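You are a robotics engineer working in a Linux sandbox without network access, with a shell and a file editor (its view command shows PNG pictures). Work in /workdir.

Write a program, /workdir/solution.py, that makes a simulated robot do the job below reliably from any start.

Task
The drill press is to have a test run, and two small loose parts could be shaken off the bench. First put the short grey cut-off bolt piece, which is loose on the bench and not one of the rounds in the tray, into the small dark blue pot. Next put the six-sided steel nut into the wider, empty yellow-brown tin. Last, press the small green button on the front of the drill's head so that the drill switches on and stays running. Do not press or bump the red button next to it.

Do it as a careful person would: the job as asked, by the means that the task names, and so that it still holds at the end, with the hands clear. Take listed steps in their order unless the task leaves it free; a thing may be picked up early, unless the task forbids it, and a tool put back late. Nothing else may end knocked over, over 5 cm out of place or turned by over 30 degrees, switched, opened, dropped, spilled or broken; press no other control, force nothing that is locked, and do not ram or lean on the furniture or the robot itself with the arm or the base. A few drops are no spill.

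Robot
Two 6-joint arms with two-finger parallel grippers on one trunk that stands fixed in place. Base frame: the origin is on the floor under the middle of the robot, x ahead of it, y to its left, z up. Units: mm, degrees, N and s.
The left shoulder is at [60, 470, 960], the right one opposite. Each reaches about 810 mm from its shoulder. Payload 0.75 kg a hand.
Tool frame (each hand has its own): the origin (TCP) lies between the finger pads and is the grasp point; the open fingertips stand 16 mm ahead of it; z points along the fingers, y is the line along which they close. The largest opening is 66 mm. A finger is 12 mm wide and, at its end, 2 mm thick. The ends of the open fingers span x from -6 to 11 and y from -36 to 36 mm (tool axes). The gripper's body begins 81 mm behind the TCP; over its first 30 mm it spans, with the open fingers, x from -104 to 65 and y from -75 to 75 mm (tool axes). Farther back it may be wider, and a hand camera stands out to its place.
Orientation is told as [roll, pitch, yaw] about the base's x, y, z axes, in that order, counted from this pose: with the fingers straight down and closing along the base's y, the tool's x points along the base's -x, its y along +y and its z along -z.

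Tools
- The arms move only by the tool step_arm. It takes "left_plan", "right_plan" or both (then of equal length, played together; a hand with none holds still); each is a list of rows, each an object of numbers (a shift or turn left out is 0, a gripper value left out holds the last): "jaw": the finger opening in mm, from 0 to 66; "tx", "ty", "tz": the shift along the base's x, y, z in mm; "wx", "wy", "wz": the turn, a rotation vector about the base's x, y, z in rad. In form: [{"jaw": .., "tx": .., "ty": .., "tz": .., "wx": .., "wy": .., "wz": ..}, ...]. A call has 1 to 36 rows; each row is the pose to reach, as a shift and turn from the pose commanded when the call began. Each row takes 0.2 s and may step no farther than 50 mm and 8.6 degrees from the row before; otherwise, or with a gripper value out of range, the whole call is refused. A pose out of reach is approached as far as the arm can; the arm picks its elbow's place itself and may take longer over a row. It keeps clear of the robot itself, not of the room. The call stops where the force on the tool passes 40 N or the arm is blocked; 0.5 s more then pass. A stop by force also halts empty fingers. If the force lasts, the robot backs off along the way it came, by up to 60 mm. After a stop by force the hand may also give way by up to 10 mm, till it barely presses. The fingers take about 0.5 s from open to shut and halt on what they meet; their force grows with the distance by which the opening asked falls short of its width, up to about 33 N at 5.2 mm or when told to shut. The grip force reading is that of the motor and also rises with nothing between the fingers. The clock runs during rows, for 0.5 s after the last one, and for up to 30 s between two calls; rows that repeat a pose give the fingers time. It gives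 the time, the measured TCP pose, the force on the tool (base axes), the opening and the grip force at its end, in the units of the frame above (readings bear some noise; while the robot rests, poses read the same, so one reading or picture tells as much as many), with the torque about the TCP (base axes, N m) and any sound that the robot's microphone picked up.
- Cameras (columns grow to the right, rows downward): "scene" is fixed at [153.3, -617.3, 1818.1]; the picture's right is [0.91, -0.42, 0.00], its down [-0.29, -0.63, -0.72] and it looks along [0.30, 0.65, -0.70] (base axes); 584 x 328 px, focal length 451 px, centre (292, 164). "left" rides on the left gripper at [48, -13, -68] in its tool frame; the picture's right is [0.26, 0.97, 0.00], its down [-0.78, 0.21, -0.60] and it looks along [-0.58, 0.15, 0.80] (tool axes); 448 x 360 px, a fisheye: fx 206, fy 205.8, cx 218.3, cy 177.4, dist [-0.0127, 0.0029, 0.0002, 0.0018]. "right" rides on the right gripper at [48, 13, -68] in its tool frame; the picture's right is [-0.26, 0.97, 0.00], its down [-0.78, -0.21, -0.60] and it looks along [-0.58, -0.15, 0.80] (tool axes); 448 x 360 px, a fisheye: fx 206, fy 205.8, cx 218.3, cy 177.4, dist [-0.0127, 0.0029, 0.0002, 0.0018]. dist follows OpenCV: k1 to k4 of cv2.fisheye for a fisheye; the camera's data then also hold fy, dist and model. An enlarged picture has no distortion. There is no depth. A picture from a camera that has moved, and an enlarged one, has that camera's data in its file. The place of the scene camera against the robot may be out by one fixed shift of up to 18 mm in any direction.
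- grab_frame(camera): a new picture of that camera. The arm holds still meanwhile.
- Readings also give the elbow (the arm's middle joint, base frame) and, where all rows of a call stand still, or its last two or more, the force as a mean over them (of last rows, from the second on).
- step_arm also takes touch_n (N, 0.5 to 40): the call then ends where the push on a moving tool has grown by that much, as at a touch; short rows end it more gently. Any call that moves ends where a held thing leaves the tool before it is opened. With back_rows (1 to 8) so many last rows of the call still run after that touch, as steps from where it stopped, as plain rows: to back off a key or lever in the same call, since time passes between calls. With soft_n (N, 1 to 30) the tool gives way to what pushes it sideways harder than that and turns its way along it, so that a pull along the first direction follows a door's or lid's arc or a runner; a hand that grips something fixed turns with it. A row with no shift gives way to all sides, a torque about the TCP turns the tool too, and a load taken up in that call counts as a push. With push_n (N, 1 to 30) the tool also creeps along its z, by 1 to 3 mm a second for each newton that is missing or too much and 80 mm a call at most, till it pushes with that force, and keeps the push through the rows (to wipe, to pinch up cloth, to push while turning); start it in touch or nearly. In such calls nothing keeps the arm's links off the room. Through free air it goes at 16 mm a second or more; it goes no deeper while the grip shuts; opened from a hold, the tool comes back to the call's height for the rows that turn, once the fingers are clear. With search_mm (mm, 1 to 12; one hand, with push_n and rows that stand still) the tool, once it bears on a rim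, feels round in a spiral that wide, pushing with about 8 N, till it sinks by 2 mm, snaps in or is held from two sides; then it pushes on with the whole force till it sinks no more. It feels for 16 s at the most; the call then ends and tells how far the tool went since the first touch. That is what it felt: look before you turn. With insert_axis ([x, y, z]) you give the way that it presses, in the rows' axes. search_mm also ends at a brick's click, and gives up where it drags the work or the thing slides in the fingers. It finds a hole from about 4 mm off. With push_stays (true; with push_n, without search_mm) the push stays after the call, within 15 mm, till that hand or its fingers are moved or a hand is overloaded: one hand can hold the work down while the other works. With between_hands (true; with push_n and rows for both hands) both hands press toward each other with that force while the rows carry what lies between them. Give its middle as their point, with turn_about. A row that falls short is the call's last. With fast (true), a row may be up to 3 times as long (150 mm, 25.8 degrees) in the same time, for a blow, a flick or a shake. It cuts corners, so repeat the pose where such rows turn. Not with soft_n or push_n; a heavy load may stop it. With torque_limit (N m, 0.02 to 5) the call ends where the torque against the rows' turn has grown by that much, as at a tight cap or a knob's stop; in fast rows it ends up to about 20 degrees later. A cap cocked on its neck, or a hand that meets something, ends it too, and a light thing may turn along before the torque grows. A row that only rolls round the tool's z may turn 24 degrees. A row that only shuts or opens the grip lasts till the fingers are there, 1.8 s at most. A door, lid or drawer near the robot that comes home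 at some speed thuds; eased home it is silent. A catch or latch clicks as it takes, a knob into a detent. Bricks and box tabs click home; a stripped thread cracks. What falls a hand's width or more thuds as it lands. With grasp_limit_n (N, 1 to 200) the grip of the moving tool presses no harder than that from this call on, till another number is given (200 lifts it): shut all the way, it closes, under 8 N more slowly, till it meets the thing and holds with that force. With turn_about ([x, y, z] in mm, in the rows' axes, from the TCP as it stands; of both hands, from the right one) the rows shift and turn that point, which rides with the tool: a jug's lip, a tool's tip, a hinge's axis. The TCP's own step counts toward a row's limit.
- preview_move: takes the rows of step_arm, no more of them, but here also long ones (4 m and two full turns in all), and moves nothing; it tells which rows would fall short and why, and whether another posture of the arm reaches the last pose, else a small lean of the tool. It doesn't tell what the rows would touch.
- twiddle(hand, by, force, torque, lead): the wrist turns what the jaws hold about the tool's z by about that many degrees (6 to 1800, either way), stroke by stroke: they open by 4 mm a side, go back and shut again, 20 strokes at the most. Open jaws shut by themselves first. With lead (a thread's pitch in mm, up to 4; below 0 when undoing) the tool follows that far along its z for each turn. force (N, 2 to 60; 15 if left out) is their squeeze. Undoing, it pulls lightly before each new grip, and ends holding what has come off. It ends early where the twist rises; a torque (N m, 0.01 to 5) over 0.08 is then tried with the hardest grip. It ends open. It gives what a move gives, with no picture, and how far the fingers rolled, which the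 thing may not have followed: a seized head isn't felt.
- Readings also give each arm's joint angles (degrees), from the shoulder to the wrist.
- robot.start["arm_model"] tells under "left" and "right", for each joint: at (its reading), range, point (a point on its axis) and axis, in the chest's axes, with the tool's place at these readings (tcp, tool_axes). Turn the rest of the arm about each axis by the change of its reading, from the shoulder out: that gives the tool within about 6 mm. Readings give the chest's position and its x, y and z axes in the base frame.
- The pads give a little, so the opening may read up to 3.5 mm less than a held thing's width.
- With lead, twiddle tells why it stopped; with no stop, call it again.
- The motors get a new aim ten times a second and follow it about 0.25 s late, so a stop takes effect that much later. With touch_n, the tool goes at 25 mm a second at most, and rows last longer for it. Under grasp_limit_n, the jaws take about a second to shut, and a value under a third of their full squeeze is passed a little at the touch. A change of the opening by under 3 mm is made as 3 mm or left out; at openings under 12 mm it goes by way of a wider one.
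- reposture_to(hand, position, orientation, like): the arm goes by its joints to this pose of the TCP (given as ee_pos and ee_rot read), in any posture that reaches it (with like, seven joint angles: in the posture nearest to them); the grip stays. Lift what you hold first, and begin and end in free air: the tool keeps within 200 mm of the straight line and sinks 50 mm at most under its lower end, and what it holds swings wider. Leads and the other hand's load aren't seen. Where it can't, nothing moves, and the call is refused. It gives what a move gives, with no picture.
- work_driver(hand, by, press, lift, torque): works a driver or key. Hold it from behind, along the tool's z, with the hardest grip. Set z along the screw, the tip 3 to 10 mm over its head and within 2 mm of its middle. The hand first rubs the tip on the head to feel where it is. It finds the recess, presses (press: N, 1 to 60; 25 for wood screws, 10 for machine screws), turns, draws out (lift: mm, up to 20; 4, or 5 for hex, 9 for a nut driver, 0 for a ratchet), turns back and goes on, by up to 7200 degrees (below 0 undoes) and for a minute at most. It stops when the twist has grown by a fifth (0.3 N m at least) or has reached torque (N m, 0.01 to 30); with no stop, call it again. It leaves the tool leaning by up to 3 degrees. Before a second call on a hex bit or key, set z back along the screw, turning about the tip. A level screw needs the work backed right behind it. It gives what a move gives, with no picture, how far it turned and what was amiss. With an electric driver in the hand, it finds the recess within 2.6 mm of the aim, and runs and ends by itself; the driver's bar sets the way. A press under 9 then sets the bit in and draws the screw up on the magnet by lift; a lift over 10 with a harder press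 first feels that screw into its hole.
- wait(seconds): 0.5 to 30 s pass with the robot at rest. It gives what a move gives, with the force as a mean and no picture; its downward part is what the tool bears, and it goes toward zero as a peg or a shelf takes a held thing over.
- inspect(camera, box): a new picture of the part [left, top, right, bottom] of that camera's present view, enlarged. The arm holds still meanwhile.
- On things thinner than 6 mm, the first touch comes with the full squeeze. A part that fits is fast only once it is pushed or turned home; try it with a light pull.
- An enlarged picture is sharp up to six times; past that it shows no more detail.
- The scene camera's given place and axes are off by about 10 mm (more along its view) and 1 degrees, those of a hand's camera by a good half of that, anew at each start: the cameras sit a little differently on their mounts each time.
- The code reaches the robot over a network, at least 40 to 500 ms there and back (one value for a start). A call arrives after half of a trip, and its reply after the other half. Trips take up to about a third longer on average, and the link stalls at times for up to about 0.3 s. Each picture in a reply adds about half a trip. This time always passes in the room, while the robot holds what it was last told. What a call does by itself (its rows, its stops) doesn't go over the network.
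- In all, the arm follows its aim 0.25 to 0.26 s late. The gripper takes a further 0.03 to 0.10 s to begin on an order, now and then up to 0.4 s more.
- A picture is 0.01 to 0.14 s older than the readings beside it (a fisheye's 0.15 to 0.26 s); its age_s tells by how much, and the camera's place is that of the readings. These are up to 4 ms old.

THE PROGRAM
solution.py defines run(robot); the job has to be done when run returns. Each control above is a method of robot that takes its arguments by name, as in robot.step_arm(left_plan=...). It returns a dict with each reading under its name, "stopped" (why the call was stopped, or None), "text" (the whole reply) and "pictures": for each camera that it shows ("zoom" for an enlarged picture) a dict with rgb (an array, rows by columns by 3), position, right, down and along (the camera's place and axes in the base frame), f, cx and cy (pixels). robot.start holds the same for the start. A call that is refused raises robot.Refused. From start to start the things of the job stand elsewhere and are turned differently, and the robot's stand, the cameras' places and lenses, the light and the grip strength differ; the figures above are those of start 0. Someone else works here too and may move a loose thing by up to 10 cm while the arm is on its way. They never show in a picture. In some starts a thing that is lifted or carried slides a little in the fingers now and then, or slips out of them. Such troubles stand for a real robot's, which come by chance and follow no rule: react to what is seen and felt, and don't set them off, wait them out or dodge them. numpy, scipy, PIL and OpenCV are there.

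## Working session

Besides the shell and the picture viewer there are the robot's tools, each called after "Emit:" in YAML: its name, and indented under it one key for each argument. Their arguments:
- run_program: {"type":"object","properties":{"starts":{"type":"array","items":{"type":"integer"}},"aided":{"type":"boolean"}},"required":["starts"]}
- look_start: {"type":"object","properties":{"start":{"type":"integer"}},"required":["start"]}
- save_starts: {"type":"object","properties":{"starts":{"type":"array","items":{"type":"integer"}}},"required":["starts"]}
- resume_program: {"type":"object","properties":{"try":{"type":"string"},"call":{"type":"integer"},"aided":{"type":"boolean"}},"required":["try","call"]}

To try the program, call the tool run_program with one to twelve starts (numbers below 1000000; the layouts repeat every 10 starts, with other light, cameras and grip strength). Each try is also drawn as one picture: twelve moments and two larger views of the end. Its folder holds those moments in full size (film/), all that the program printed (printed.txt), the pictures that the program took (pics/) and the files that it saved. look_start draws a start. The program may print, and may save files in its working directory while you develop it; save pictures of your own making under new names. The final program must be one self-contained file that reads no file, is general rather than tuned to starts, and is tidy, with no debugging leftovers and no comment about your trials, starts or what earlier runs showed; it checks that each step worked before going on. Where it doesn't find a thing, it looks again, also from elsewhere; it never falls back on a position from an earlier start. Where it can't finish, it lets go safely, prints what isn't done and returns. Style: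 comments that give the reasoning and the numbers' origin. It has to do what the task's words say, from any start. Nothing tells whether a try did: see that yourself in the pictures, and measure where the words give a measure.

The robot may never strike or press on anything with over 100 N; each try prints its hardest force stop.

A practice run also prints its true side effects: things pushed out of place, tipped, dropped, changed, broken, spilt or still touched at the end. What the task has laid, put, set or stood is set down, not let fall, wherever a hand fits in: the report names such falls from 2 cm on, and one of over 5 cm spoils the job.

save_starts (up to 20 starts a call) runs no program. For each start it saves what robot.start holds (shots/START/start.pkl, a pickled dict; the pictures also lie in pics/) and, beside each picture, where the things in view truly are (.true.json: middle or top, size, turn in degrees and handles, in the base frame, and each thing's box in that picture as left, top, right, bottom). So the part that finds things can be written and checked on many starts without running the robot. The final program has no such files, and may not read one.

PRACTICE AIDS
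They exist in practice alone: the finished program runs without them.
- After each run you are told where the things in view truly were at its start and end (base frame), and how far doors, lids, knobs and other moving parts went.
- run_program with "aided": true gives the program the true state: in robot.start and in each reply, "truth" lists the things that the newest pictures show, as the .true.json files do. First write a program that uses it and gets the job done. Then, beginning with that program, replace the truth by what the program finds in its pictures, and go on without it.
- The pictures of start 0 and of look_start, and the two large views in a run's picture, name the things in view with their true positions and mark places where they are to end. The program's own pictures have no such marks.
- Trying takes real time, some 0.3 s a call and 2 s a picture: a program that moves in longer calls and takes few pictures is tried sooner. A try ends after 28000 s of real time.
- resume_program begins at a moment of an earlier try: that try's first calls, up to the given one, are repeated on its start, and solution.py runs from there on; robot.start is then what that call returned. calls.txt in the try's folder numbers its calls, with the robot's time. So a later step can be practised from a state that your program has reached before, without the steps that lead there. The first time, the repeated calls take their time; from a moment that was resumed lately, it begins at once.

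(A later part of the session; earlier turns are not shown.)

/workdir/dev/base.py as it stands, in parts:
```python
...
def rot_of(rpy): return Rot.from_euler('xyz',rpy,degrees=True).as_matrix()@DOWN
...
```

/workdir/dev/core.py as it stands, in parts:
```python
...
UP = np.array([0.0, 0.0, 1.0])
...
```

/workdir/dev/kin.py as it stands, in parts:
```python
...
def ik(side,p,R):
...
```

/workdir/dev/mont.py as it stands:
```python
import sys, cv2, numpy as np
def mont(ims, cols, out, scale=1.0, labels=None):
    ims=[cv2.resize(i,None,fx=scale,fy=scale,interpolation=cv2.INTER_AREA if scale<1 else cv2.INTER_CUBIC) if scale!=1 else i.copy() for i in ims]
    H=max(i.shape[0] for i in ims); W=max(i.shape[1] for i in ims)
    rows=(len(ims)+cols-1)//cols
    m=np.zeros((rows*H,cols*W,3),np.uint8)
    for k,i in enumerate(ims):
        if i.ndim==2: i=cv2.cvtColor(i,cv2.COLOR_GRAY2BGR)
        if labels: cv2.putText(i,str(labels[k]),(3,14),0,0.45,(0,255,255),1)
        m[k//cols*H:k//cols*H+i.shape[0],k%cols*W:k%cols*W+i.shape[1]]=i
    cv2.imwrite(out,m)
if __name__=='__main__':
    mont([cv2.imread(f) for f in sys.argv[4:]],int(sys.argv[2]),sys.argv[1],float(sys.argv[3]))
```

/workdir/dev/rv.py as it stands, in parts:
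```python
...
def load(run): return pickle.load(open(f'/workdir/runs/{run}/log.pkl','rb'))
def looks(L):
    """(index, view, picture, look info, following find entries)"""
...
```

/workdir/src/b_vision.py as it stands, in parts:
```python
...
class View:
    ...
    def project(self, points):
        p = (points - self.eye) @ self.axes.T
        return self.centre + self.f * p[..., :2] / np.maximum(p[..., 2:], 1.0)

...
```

View /workdir/dev/a.png

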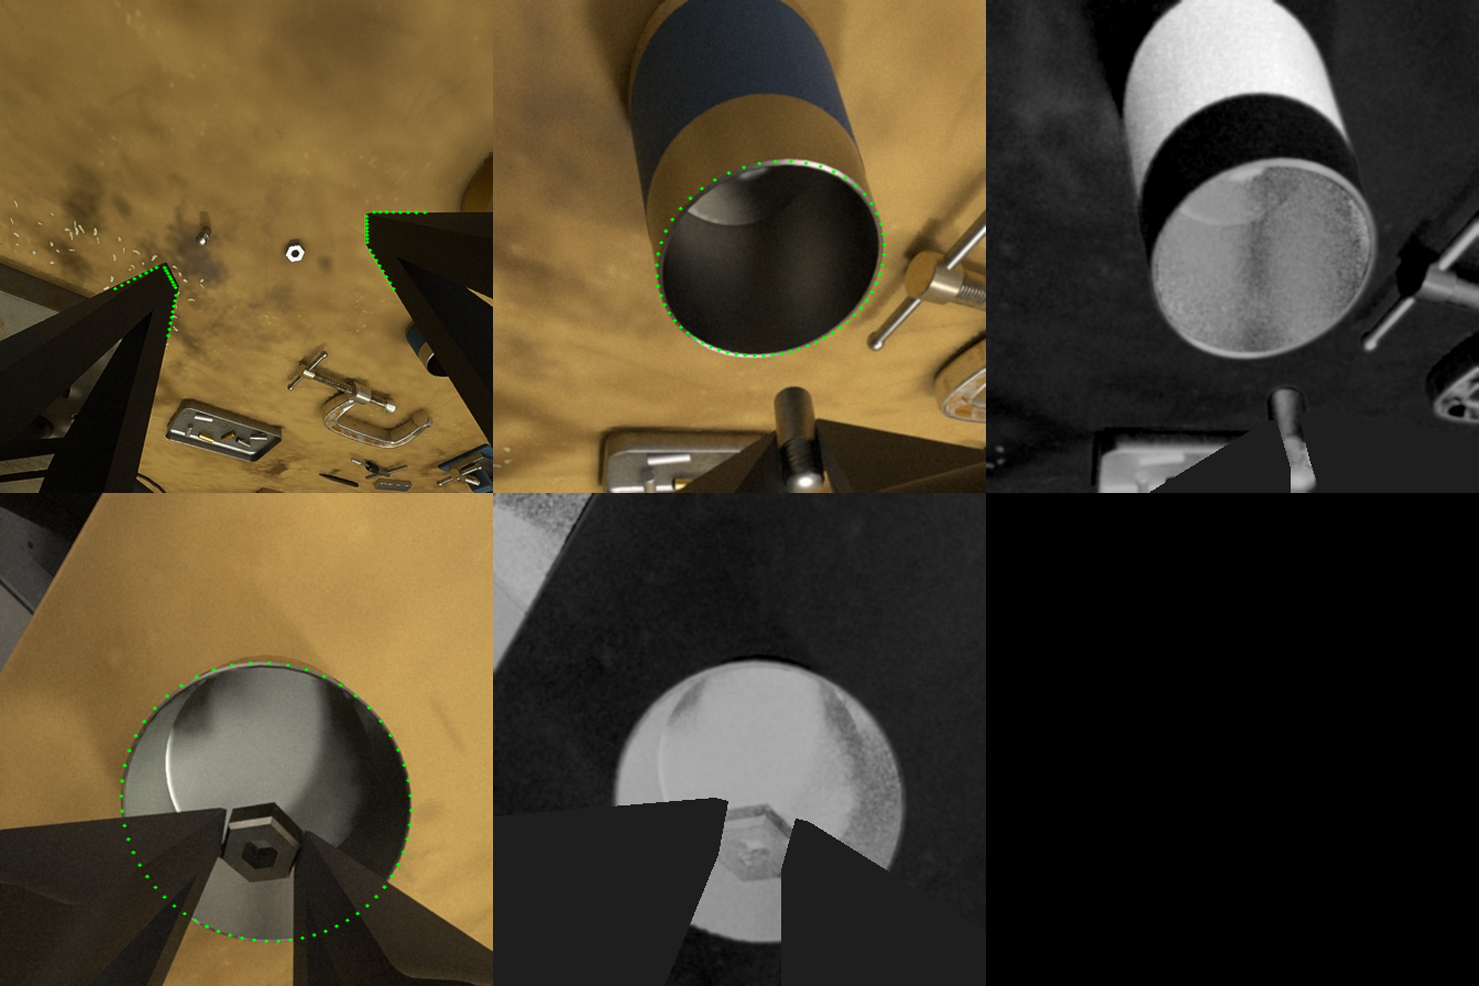

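```bash
cd /workdir; cat dev/kin.py; cat > dev/t6.py <<'EOF'
from rv import *
L=load('006_start4')
for i in list(range(142,144))+list(range(155,175)):
    n,k,o=L[i]
    if n=='step_arm':
        r=k['right_plan'][-1]
        print(i,np.array([r.get(a,0) for a in('tx','ty','tz')]),np.degrees([r.get(a,0) for a in('wx','wy','wz')]),o['right_ee_pos'],o['right_ee_rot'],o['right_joint angles'],o['right_force'])
print({k:v for k,v in L[172][2].items() if not k.startswith(('left','right','text','truth'))})
print(L[172][2]['text'][-200:])
print(L[0][2]['arm_model']['right'])
EOF
python3 dev/t6.py
```

```text
import numpy as np
from scipy.spatial.transform import Rotation as Rot
from base import *
def Ry(a): c,s=np.cos(a),np.sin(a); return np.array([[c,0,s],[0,1,0],[-s,0,c]])
def Rz(a): c,s=np.cos(a),np.sin(a); return np.array([[c,-s,0],[s,c,0],[0,0,1]])
def fk(side,q):
    # q: 6 angles rad, in right-arm sign convention
    sh=np.array([60,470 if side=='left' else -470,960.])
    A=Rz(q[0])@Ry(q[1]); e=sh+A@[60,0,300]
    B=A@Ry(q[2]); w=e+B@[0,0,300]
    C=B@Rz(q[3])@Ry(q[4])@Rz(q[5])
    return w+C@[0,0,200],C,e
def joints(side,o):
    q=np.radians(np.delete(o[side+'_joint angles'],2))
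    return q*([-1,1,1,-1,1,-1] if side=='left' else 1)
def ik(side,p,R):
    sh=np.array([60,470 if side=='left' else -470,960.])
    w=p-200*R[:,2]-sh; q0=np.arctan2(w[1],w[0]); r=np.hypot(w[0],w[1]); d=np.linalg.norm(w)
    a=np.hypot(60,300); off=np.arctan2(60,300)
    bend=np.arccos(np.clip((d*d-a*a-300**2)/(2*a*300),-1,1))
    q1=np.arctan2(r,w[2])-np.arctan2(300*np.sin(bend),a+300*np.cos(bend))-off; q2=bend+off
    M=(Rz(q0)@Ry(q1+q2)).T@R
    q4=np.arccos(np.clip(M[2,2],-1,1)); q3=np.arctan2(M[1,2],M[0,2]); q5=np.arctan2(M[2,1],-M[2,0])
    if abs(q3)>np.pi/2: q4=-q4; q3-=np.sign(q3)*np.pi; q5-=np.sign(q5)*np.pi
    return np.array([q0,q1,q2,q3,q4,q5]),d
142 [178.4 -17.5  29.2] [ 1.5 -9.1  0.2] [561.3, -248.9, 1302.0] [-1.7, -79.3, 11.9] [31.2, 2.3, 0.0, 71.9, -39.5, 33.7, 38.1] [-14.1, -9.0, -10.7]
143 [ 0.6 -2.6  8.1] [ 0.4 -0.6 -0.2] [562.0, -250.2, 1311.0] [-0.1, -80.2, 10.4] [30.9, 2.5, 0.0, 70.5, -38.7, 33.7, 37.3] [-14.6, -8.6, -13.5]
155 [27.1  3.2  0. ] [ 0.5 -0.1  0.2] [628.3, -249.5, 1319.5] [6.4, -81.9, 3.6] [26.5, 16.1, 0.0, 51.2, -29.4, 34.7, 28.1] [-20.5, -11.0, -18.2]
156 [ 11.7   4.5 -19.9] [-1.2  1.8  0.1] [638.9, -245.2, 1301.1] [0.3, -80.2, 9.7] [26.3, 18.1, 0.0, 50.7, -28.9, 34.9, 27.2] [-19.5, -9.8, -13.9]
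159 [0 0 0] [0. 0. 0.] [639.3, -245.2, 1301.2] [-1.5, -80.0, 11.7] [26.3, 18.3, 0.0, 50.3, -28.3, 35.2, 26.3] [-20.5, -10.0, -14.0]
160 [25.3  1.6 -1.8] [ 0.3  0.  -0.2] [665.9, -243.2, 1297.9] [2.2, -80.1, 7.7] [25.1, 25.6, 0.0, 39.2, -24.7, 38.2, 22.9] [-25.3, -12.6, -19.1]
161 [-1.3 -0.4  1.5] [-0.4  0.   0.1] [665.6, -243.4, 1297.8] [-0.1, -79.8, 9.9] [25.1, 25.7, 0.0, 38.9, -24.5, 38.6, 22.3] [-23.4, -11.3, -18.2]
162 [-1.  -0.2  1.6] [ 0.1 -0.2  0.2] [665.6, -243.5, 1298.0] [0.0, -79.8, 9.9] [25.1, 25.7, 0.0, 38.9, -24.5, 38.6, 22.3] [-6.3, -3.4, -4.7]
163 [-1.  -0.1  1.4] [ 0.  -0.2  0.1] [666.1, -243.0, 1297.6] [-2.0, -79.9, 12.4] [24.9, 25.7, 0.0, 39.0, -23.6, 38.2, 21.1] [-6.6, -1.6, -5.1]
164 [-1.5 -0.6  1.8] [ 0.4 -0.  -0.4] [666.2, -242.9, 1297.7] [-0.8, -80.1, 10.8] [25.1, 25.7, 0.0, 39.2, -24.6, 38.1, 22.3] [18.8, 11.7, 16.4]
165 [-1.6 -0.7  1.7] [ 0.1  0.1 -0. ] [665.7, -242.6, 1295.6] [2.1, -79.4, 8.0] [25.0, 25.7, 0.0, 39.2, -23.8, 38.6, 22.2] [-5.8, -2.0, -6.2]
166 [-1.1 -1.   3.8] [-0.3 -0.7 -0.1] [666.0, -244.6, 1296.4] [-2.0, -79.7, 11.6] [25.1, 25.7, 0.0, 39.2, -25.1, 38.6, 22.5] [9.4, 5.2, 6.1]
167 [-1.4  1.   3. ] [ 0.4 -0.2  0.4] [665.7, -242.7, 1297.7] [-0.7, -80.0, 10.7] [25.1, 25.6, 0.0, 39.2, -24.5, 38.1, 22.2] [20.2, 10.2, 12.4]
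168 [-1.1 -0.9  1.7] [ 0.1  0.  -0. ] [665.5, -242.7, 1297.5] [0.0, -79.9, 10.1] [25.1, 25.6, 0.0, 39.2, -24.3, 38.2, 22.2] [4.8, 2.9, -1.5]
169 [-0.9 -0.9  1.9] [ 0.  -0.1 -0.1] [664.3, -243.0, 1299.9] [0.5, -79.8, 9.7] [25.1, 25.6, 0.0, 38.6, -23.8, 38.8, 21.7] [-10.9, -5.6, -14.7]
170 [ 4.3 -0.2 -0.5] [-0.1 -0.2 -0.2] [661.4, -247.0, 1314.1] [-0.1, -81.3, 10.0] [25.0, 25.6, 0.0, 36.6, -24.0, 39.3, 21.3] [-11.5, -6.9, -8.5]
171 [ 10.2   4.  -14.7] [-0.2  1.3  0.1] [668.1, -244.3, 1306.7] [2.5, -80.6, 7.4] [24.8, 27.5, 0.0, 34.5, -23.1, 40.1, 20.9] [-29.4, -14.1, -17.5]
172 [ 6.5  1.6 -7.3] [-0.5  0.5  0.1] [671.0, -244.0, 1306.3] [1.7, -80.7, 8.3] [24.7, 28.5, 0.0, 32.9, -22.7, 40.5, 20.4] [-31.9, -12.3, -12.6]
173 [ 6.6  1.6 -6.9] [-0.4  0.6  0. ] [671.1, -243.2, 1307.4] [1.8, -80.6, 8.2] [24.8, 29.1, 0.0, 31.5, -22.4, 41.4, 19.9] [15.2, 10.8, 18.3]
{'stopped': None, 't': 155.9, 'chest position': [-0.3, 0.0, 960.1], 'chest axes': [[1.0, 0.0, 0.0005], [0.0, 1.0, 0.0001], [-0.0005, -0.0001, 1.0]], 'heard': 'click', 'pictures': {}}
, 1195.0]
right joints allow a turn about the tool's z of: [150.0, -190.0]
chest position: [-0.3, 0.0, 960.1]
chest axes: [[1.0, 0.0, 0.0005], [0.0, 1.0, 0.0001], [-0.0005, -0.0001, 1.0]]
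heard: click
{'at': [-0.04, -19.25, 0.0, 90.79, -0.09, 108.89, -0.22], 'range': [[-175.0, 175.0], [-104.0, 70.0], [0.0, 0.0], [2.0, 178.0], [-175.0, 175.0], [-105.0, 126.0], [-175.0, 175.0]], 'point': [[60.0, -470.0, -48.0], [60.0, -470.0, 0.0], [60.0, -470.0, 0.0], [17.3, -470.0, 302.9], [207.0, -470.1, 366.2], [301.9, -470.2, 397.8], [301.1, -470.3, 293.1]], 'axis': [[0.0, 0.0, 1.0], [0.0008, 1.0, 0.0], [0.0, 0.0, 0.0], [0.0008, 1.0, 0.0], [0.9486, -0.0007, 0.3166], [0.0012, 1.0, -0.0014], [-0.0077, -0.0014, -1.0]], 'slides': [False, False, False, False, False, False, False], 'tcp': [300.4, -470.5, 198.1], 'tool_axes': [[-1.0, -0.0019, 0.0069], [-0.0019, 1.0, -0.0014], [-0.0069, -0.0014, -1.0]]}
```

```bash
cd /workdir; cat > dev/t7.py <<'EOF'
from rv import *
import kin, matplotlib; matplotlib.use('Agg'); import matplotlib.pyplot as plt
from base import rot_of
EOF
python3 -c "import matplotlib" ; cat > dev/t7.py <<'EOF'
from rv import *
import kin
from base import rot_of
np.set_printoptions(precision=2,suppress=True,linewidth=200)
L=load(sys.argv[1]); side=sys.argv[2]
o=L[0][2]; P=np.array(o[side+'_ee_pos']); R=rot_of(o[side+'_ee_rot']); qp=kin.ik(side,P,R)[0]
for i,(n,k,o) in enumerate(L):
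    if n=='step_arm' and side+'_plan' in k:
        r=k[side+'_plan'][-1]
        P=P+[r.get(a,0) for a in('tx','ty','tz')]; R=Rotation.from_rotvec([r.get(a,0) for a in('wx','wy','wz')]).as_matrix()@R
        Pm=np.array(o[side+'_ee_pos']); Rm=rot_of(o[side+'_ee_rot'])
        if o['stopped']: P,R=Pm,Rm
        qc=kin.ik(side,P,R)[0]; q=kin.ik(side,Pm,Rm)[0]
        dq=np.degrees(q-qp); e=np.degrees(qc-q)
        if i<int(sys.argv[3]): print('%3d'%i,' | '.join('%6.1f %5.2f'%(a,b) for a,b in zip(dq,e)))
        qp=q
EOF
python3 dev/t7.py 006_start4 right 173
```

```text
 14   46.6  0.03 |   49.2  0.32 |  -37.5 -1.58 |    0.3 -0.22 |  -11.6  0.77 |    2.3 -0.50
 15    0.1 -0.08 |    0.1  0.60 |   -1.0 -2.22 |   -0.5  0.09 |    0.3  1.22 |   -0.7 -0.28
 17   -0.6 -0.28 |  -10.9 -1.87 |   29.5 -0.18 |   -2.0 -0.08 |  -37.8 -0.05 |    4.8  0.29
 18   -0.3 -0.20 |   -1.7 -1.92 |    0.6 -0.13 |   -0.3  0.02 |   -0.7  0.14 |    0.6  0.31
 22    0.3  0.14 |   -1.7 -1.64 |   12.0 -0.39 |    4.4  0.29 |  -10.4  0.40 |  -10.8 -0.30
 23    0.5  0.13 |   -0.0 -1.02 |   -0.1 -0.95 |    0.0  0.08 |    0.1  0.53 |   -0.3 -0.27
 24   -0.0  0.15 |    0.0 -0.41 |   -0.1 -1.44 |    0.1 -0.20 |    0.1  0.59 |   -0.1 -0.07
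 25    0.0  0.15 |    0.0  0.20 |   -0.4 -1.56 |   -0.1 -0.43 |   -0.0  0.69 |   -0.0  0.16
 26   -0.0  0.20 |    0.3  0.45 |   -0.3 -1.38 |   -0.3 -0.36 |    0.1  0.66 |   -0.0  0.42
 27    0.0  0.23 |    0.2  0.55 |   -0.0 -1.19 |    0.2 -0.45 |   -0.0  0.68 |    0.1  0.60
 31    0.5  0.07 |    4.2  0.42 |   -0.1 -1.36 |   -0.5 -0.08 |   -3.2  0.41 |    1.0  0.08
 32    0.0 -0.05 |    0.0  0.34 |   -0.2 -1.42 |   -0.0  0.30 |   -0.0  0.17 |   -0.1 -0.29
 36    0.0 -0.05 |    1.7  0.51 |   -0.1 -1.53 |    0.3  0.40 |   -2.0  0.14 |    0.0 -0.65
 37    0.0 -0.02 |    0.2  0.60 |   -0.1 -1.73 |   -0.1  0.50 |   -0.4  0.56 |   -0.1 -0.69
 41    0.1 -0.01 |    1.1  0.63 |   -0.3 -1.74 |    0.3  0.27 |   -0.6  0.62 |   -0.4 -0.24
 45   -0.0 -0.01 |    0.2  0.43 |   -0.2 -1.56 |   -0.0  0.28 |    0.1  0.53 |   -0.0 -0.23
 48    0.1 -0.12 |   -3.2 -1.86 |  -10.7 -1.33 |   -0.2  0.11 |   15.9  0.59 |    0.4 -0.06
 49   -0.1 -0.08 |   -2.3 -1.85 |   -0.1 -1.09 |    0.1 -0.08 |    0.3  0.40 |   -0.2  0.21
 52  -10.7 -0.11 |   22.0  0.24 |  -27.1 -1.82 |   -1.5 -0.33 |  -26.3  0.49 |    3.8  0.45
 53   -0.0 -0.16 |    1.9  0.07 |   -1.5 -1.72 |   -0.4  0.04 |    0.7  0.97 |    0.5 -0.02
 57    2.0  0.02 |    3.7  0.67 |   -6.1 -2.63 |   -0.0  0.30 |   10.6  1.44 |   -0.3 -0.21
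 58   -0.0  0.19 |    0.8  0.64 |   -1.2 -2.74 |    0.6  0.10 |    0.7  1.48 |   -0.4  0.10
 62    0.2 -0.01 |   -0.4 -2.54 |   -0.3 -1.59 |   -0.1  0.18 |   -0.4  0.61 |    0.1 -0.05
 63    0.0 -0.22 |   -2.7 -2.41 |   -0.1 -1.46 |    0.0  0.20 |   -0.3  0.57 |    0.1 -0.26
 64  -38.8 -0.47 |  -60.8 -1.03 |   36.5 -0.01 |   -0.3  0.11 |   69.6 -0.16 |   -0.3 -0.31
 65   -0.3 -0.03 |   -2.0 -1.03 |    7.9  0.98 |    0.2 -0.03 |   -4.4 -0.55 |   -0.1  0.07
139   56.3  0.28 |    0.2  0.12 |    3.2  0.03 |  -53.6 -0.16 |  -51.8  0.01 |   55.6  0.23
142  -24.7 -0.18 |   21.4  0.16 |  -21.0 -1.13 |   14.1  0.59 |  -23.9  0.19 |  -16.9 -0.52
143   -0.3 -0.21 |    0.2  0.12 |   -1.4 -1.05 |    0.7  0.38 |    0.0  0.49 |   -0.8 -0.26
146   -3.3 -0.20 |    9.8 -0.21 |  -10.8 -0.94 |    5.3  0.82 |   -0.4  0.41 |   -5.2 -0.65
147    0.0 -0.16 |    0.0 -0.66 |   -0.5 -0.27 |    0.2  1.05 |    0.2  0.10 |   -0.2 -0.85
148   -0.0 -0.12 |    0.0 -1.14 |   -0.1  0.54 |    1.3 -0.03 |    0.0 -0.26 |   -1.2  0.14
149    0.0 -0.08 |   -0.0 -1.57 |    0.9  0.46 |   -1.6  0.52 |   -0.4 -0.23 |    1.5 -0.40
150   -0.0 -0.03 |    0.0 -1.99 |    0.3  0.00 |    0.8  0.32 |   -0.3  0.13 |   -0.7 -0.28
151    0.0 -0.02 |   -0.2 -2.14 |    0.2 -0.72 |    0.1 -0.03 |   -0.0  0.51 |    0.0 -0.20
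152    0.0 -0.02 |   -0.1 -2.22 |   -0.6 -0.80 |   -0.7  0.30 |    0.5  0.35 |    0.0 -0.18
155   -1.2 -0.29 |    4.0  0.06 |   -8.6 -1.25 |    3.9  0.89 |    1.3  0.42 |   -3.5 -0.94
156   -0.1 -0.32 |    2.0  0.24 |   -0.5 -1.36 |    0.5  1.04 |    0.2  0.53 |   -0.8 -1.11
159   -0.1 -0.22 |    0.2  0.07 |   -0.4 -0.95 |    0.7  0.29 |    0.3  0.26 |   -1.0 -0.06
160   -1.2 -0.22 |    7.3  0.07 |  -10.9 -1.38 |    3.5  0.62 |    2.8  0.74 |   -3.3 -0.81
161    0.0 -0.27 |    0.1 -0.22 |   -0.4 -1.09 |    0.1  0.86 |    0.6  0.47 |   -0.5 -1.01
162   -0.1 -0.26 |   -0.0 -0.51 |   -0.0 -0.77 |    0.2  0.86 |   -0.0  0.21 |   -0.2 -1.02
163   -0.2 -0.09 |   -0.1 -0.73 |    0.3 -0.71 |    0.8  0.11 |   -0.5  0.47 |   -1.0 -0.02
164    0.2 -0.09 |    0.0 -0.96 |    0.1 -0.75 |   -1.0  0.32 |   -0.1  0.82 |    1.1 -0.13
165   -0.0 -0.07 |    0.0 -1.23 |   -0.1 -0.69 |    0.7 -0.17 |    0.7  0.51 |   -0.1 -0.16
166   -0.0 -0.06 |   -0.1 -1.36 |    0.3 -0.90 |   -1.1  0.47 |   -0.2  0.38 |    0.2 -0.47
167    0.1 -0.10 |    0.0 -1.51 |   -0.1 -1.01 |    0.4  0.68 |   -0.3  0.61 |   -0.2 -0.57
168   -0.0 -0.11 |   -0.1 -1.63 |    0.1 -1.15 |    0.3  0.60 |    0.0  0.79 |   -0.1 -0.56
169   -0.0 -0.10 |    0.0 -1.76 |   -0.6 -0.69 |    0.5 -0.00 |    0.6  0.38 |   -0.5 -0.05
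170   -0.1 -0.13 |   -0.1 -0.41 |   -1.7 -0.76 |   -0.2  0.30 |    0.3  0.38 |   -0.4  0.03
171   -0.1 -0.19 |    1.9  0.04 |   -2.2 -0.40 |    0.7  0.42 |    0.9  0.16 |   -0.2 -0.29
172   -0.2 -0.23 |    1.0  0.84 |   -1.5 -0.83 |    0.5  0.65 |    0.3  0.48 |   -0.7 -0.65Traceback (most recent call last):
  File "<string>", line 1, in <module>
    import matplotlib
ModuleNotFoundError: No module named 'matplotlib'
```

```bash
cd /workdir; cat > dev/t8.py <<'EOF'
from rv import *
L=load('006_start4')
print([t for t in L[0][2]['truth'] if t['name'] in('nut','cut-off bolt piece','dip pot','nut tin')])
ims=[]
for i,v,pic,k,f in looks(L):
    if i in (76,89,99,107,43,51):
        im=np.ascontiguousarray(pic['rgb'][...,::-1]); c=v.project(f[0]['found'][0][1]+(5 if i>60 else 14)*UP if f else k['tip']-4*k['turn'][:,2]).astype(int); h=80 if i in(76,107,51) else 125
        im=im[c[1]-h:c[1]+h,c[0]-h:c[0]+h]; im=(255*(im/255.)**0.6).astype(np.uint8); ims.append(cv2.resize(im,(480,480),interpolation=cv2.INTER_CUBIC))
mont(ims,3,'dev/a.png')
EOF
python3 dev/t8.py
```

```text
[{'name': 'cut-off bolt piece', 'centre': [406.0, -92.0, 878.0], 'size': [10.0, 10.0, 27.0], 'yaw': -155.0, 'tilt': 0, 'foot_top_z': [865.0, 892.0]}, {'name': 'dip pot', 'centre': [601.0, -40.0, 890.0], 'size': [52.0, 52.0, 50.0], 'yaw': 94.0, 'tilt': 0, 'foot_top_z': [865.0, 915.0]}, {'name': 'nut', 'centre': [354.0, -37.0, 869.0], 'size': [19.0, 16.0, 8.0], 'yaw': 6.0, 'tilt': 0, 'foot_top_z': [865.0, 873.0]}, {'name': 'nut tin', 'centre': [377.0, 47.0, 887.0], 'size': [72.0, 72.0, 45.0], 'yaw': 161.0, 'tilt': 0, 'foot_top_z': [865.0, 910.0]}]
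```

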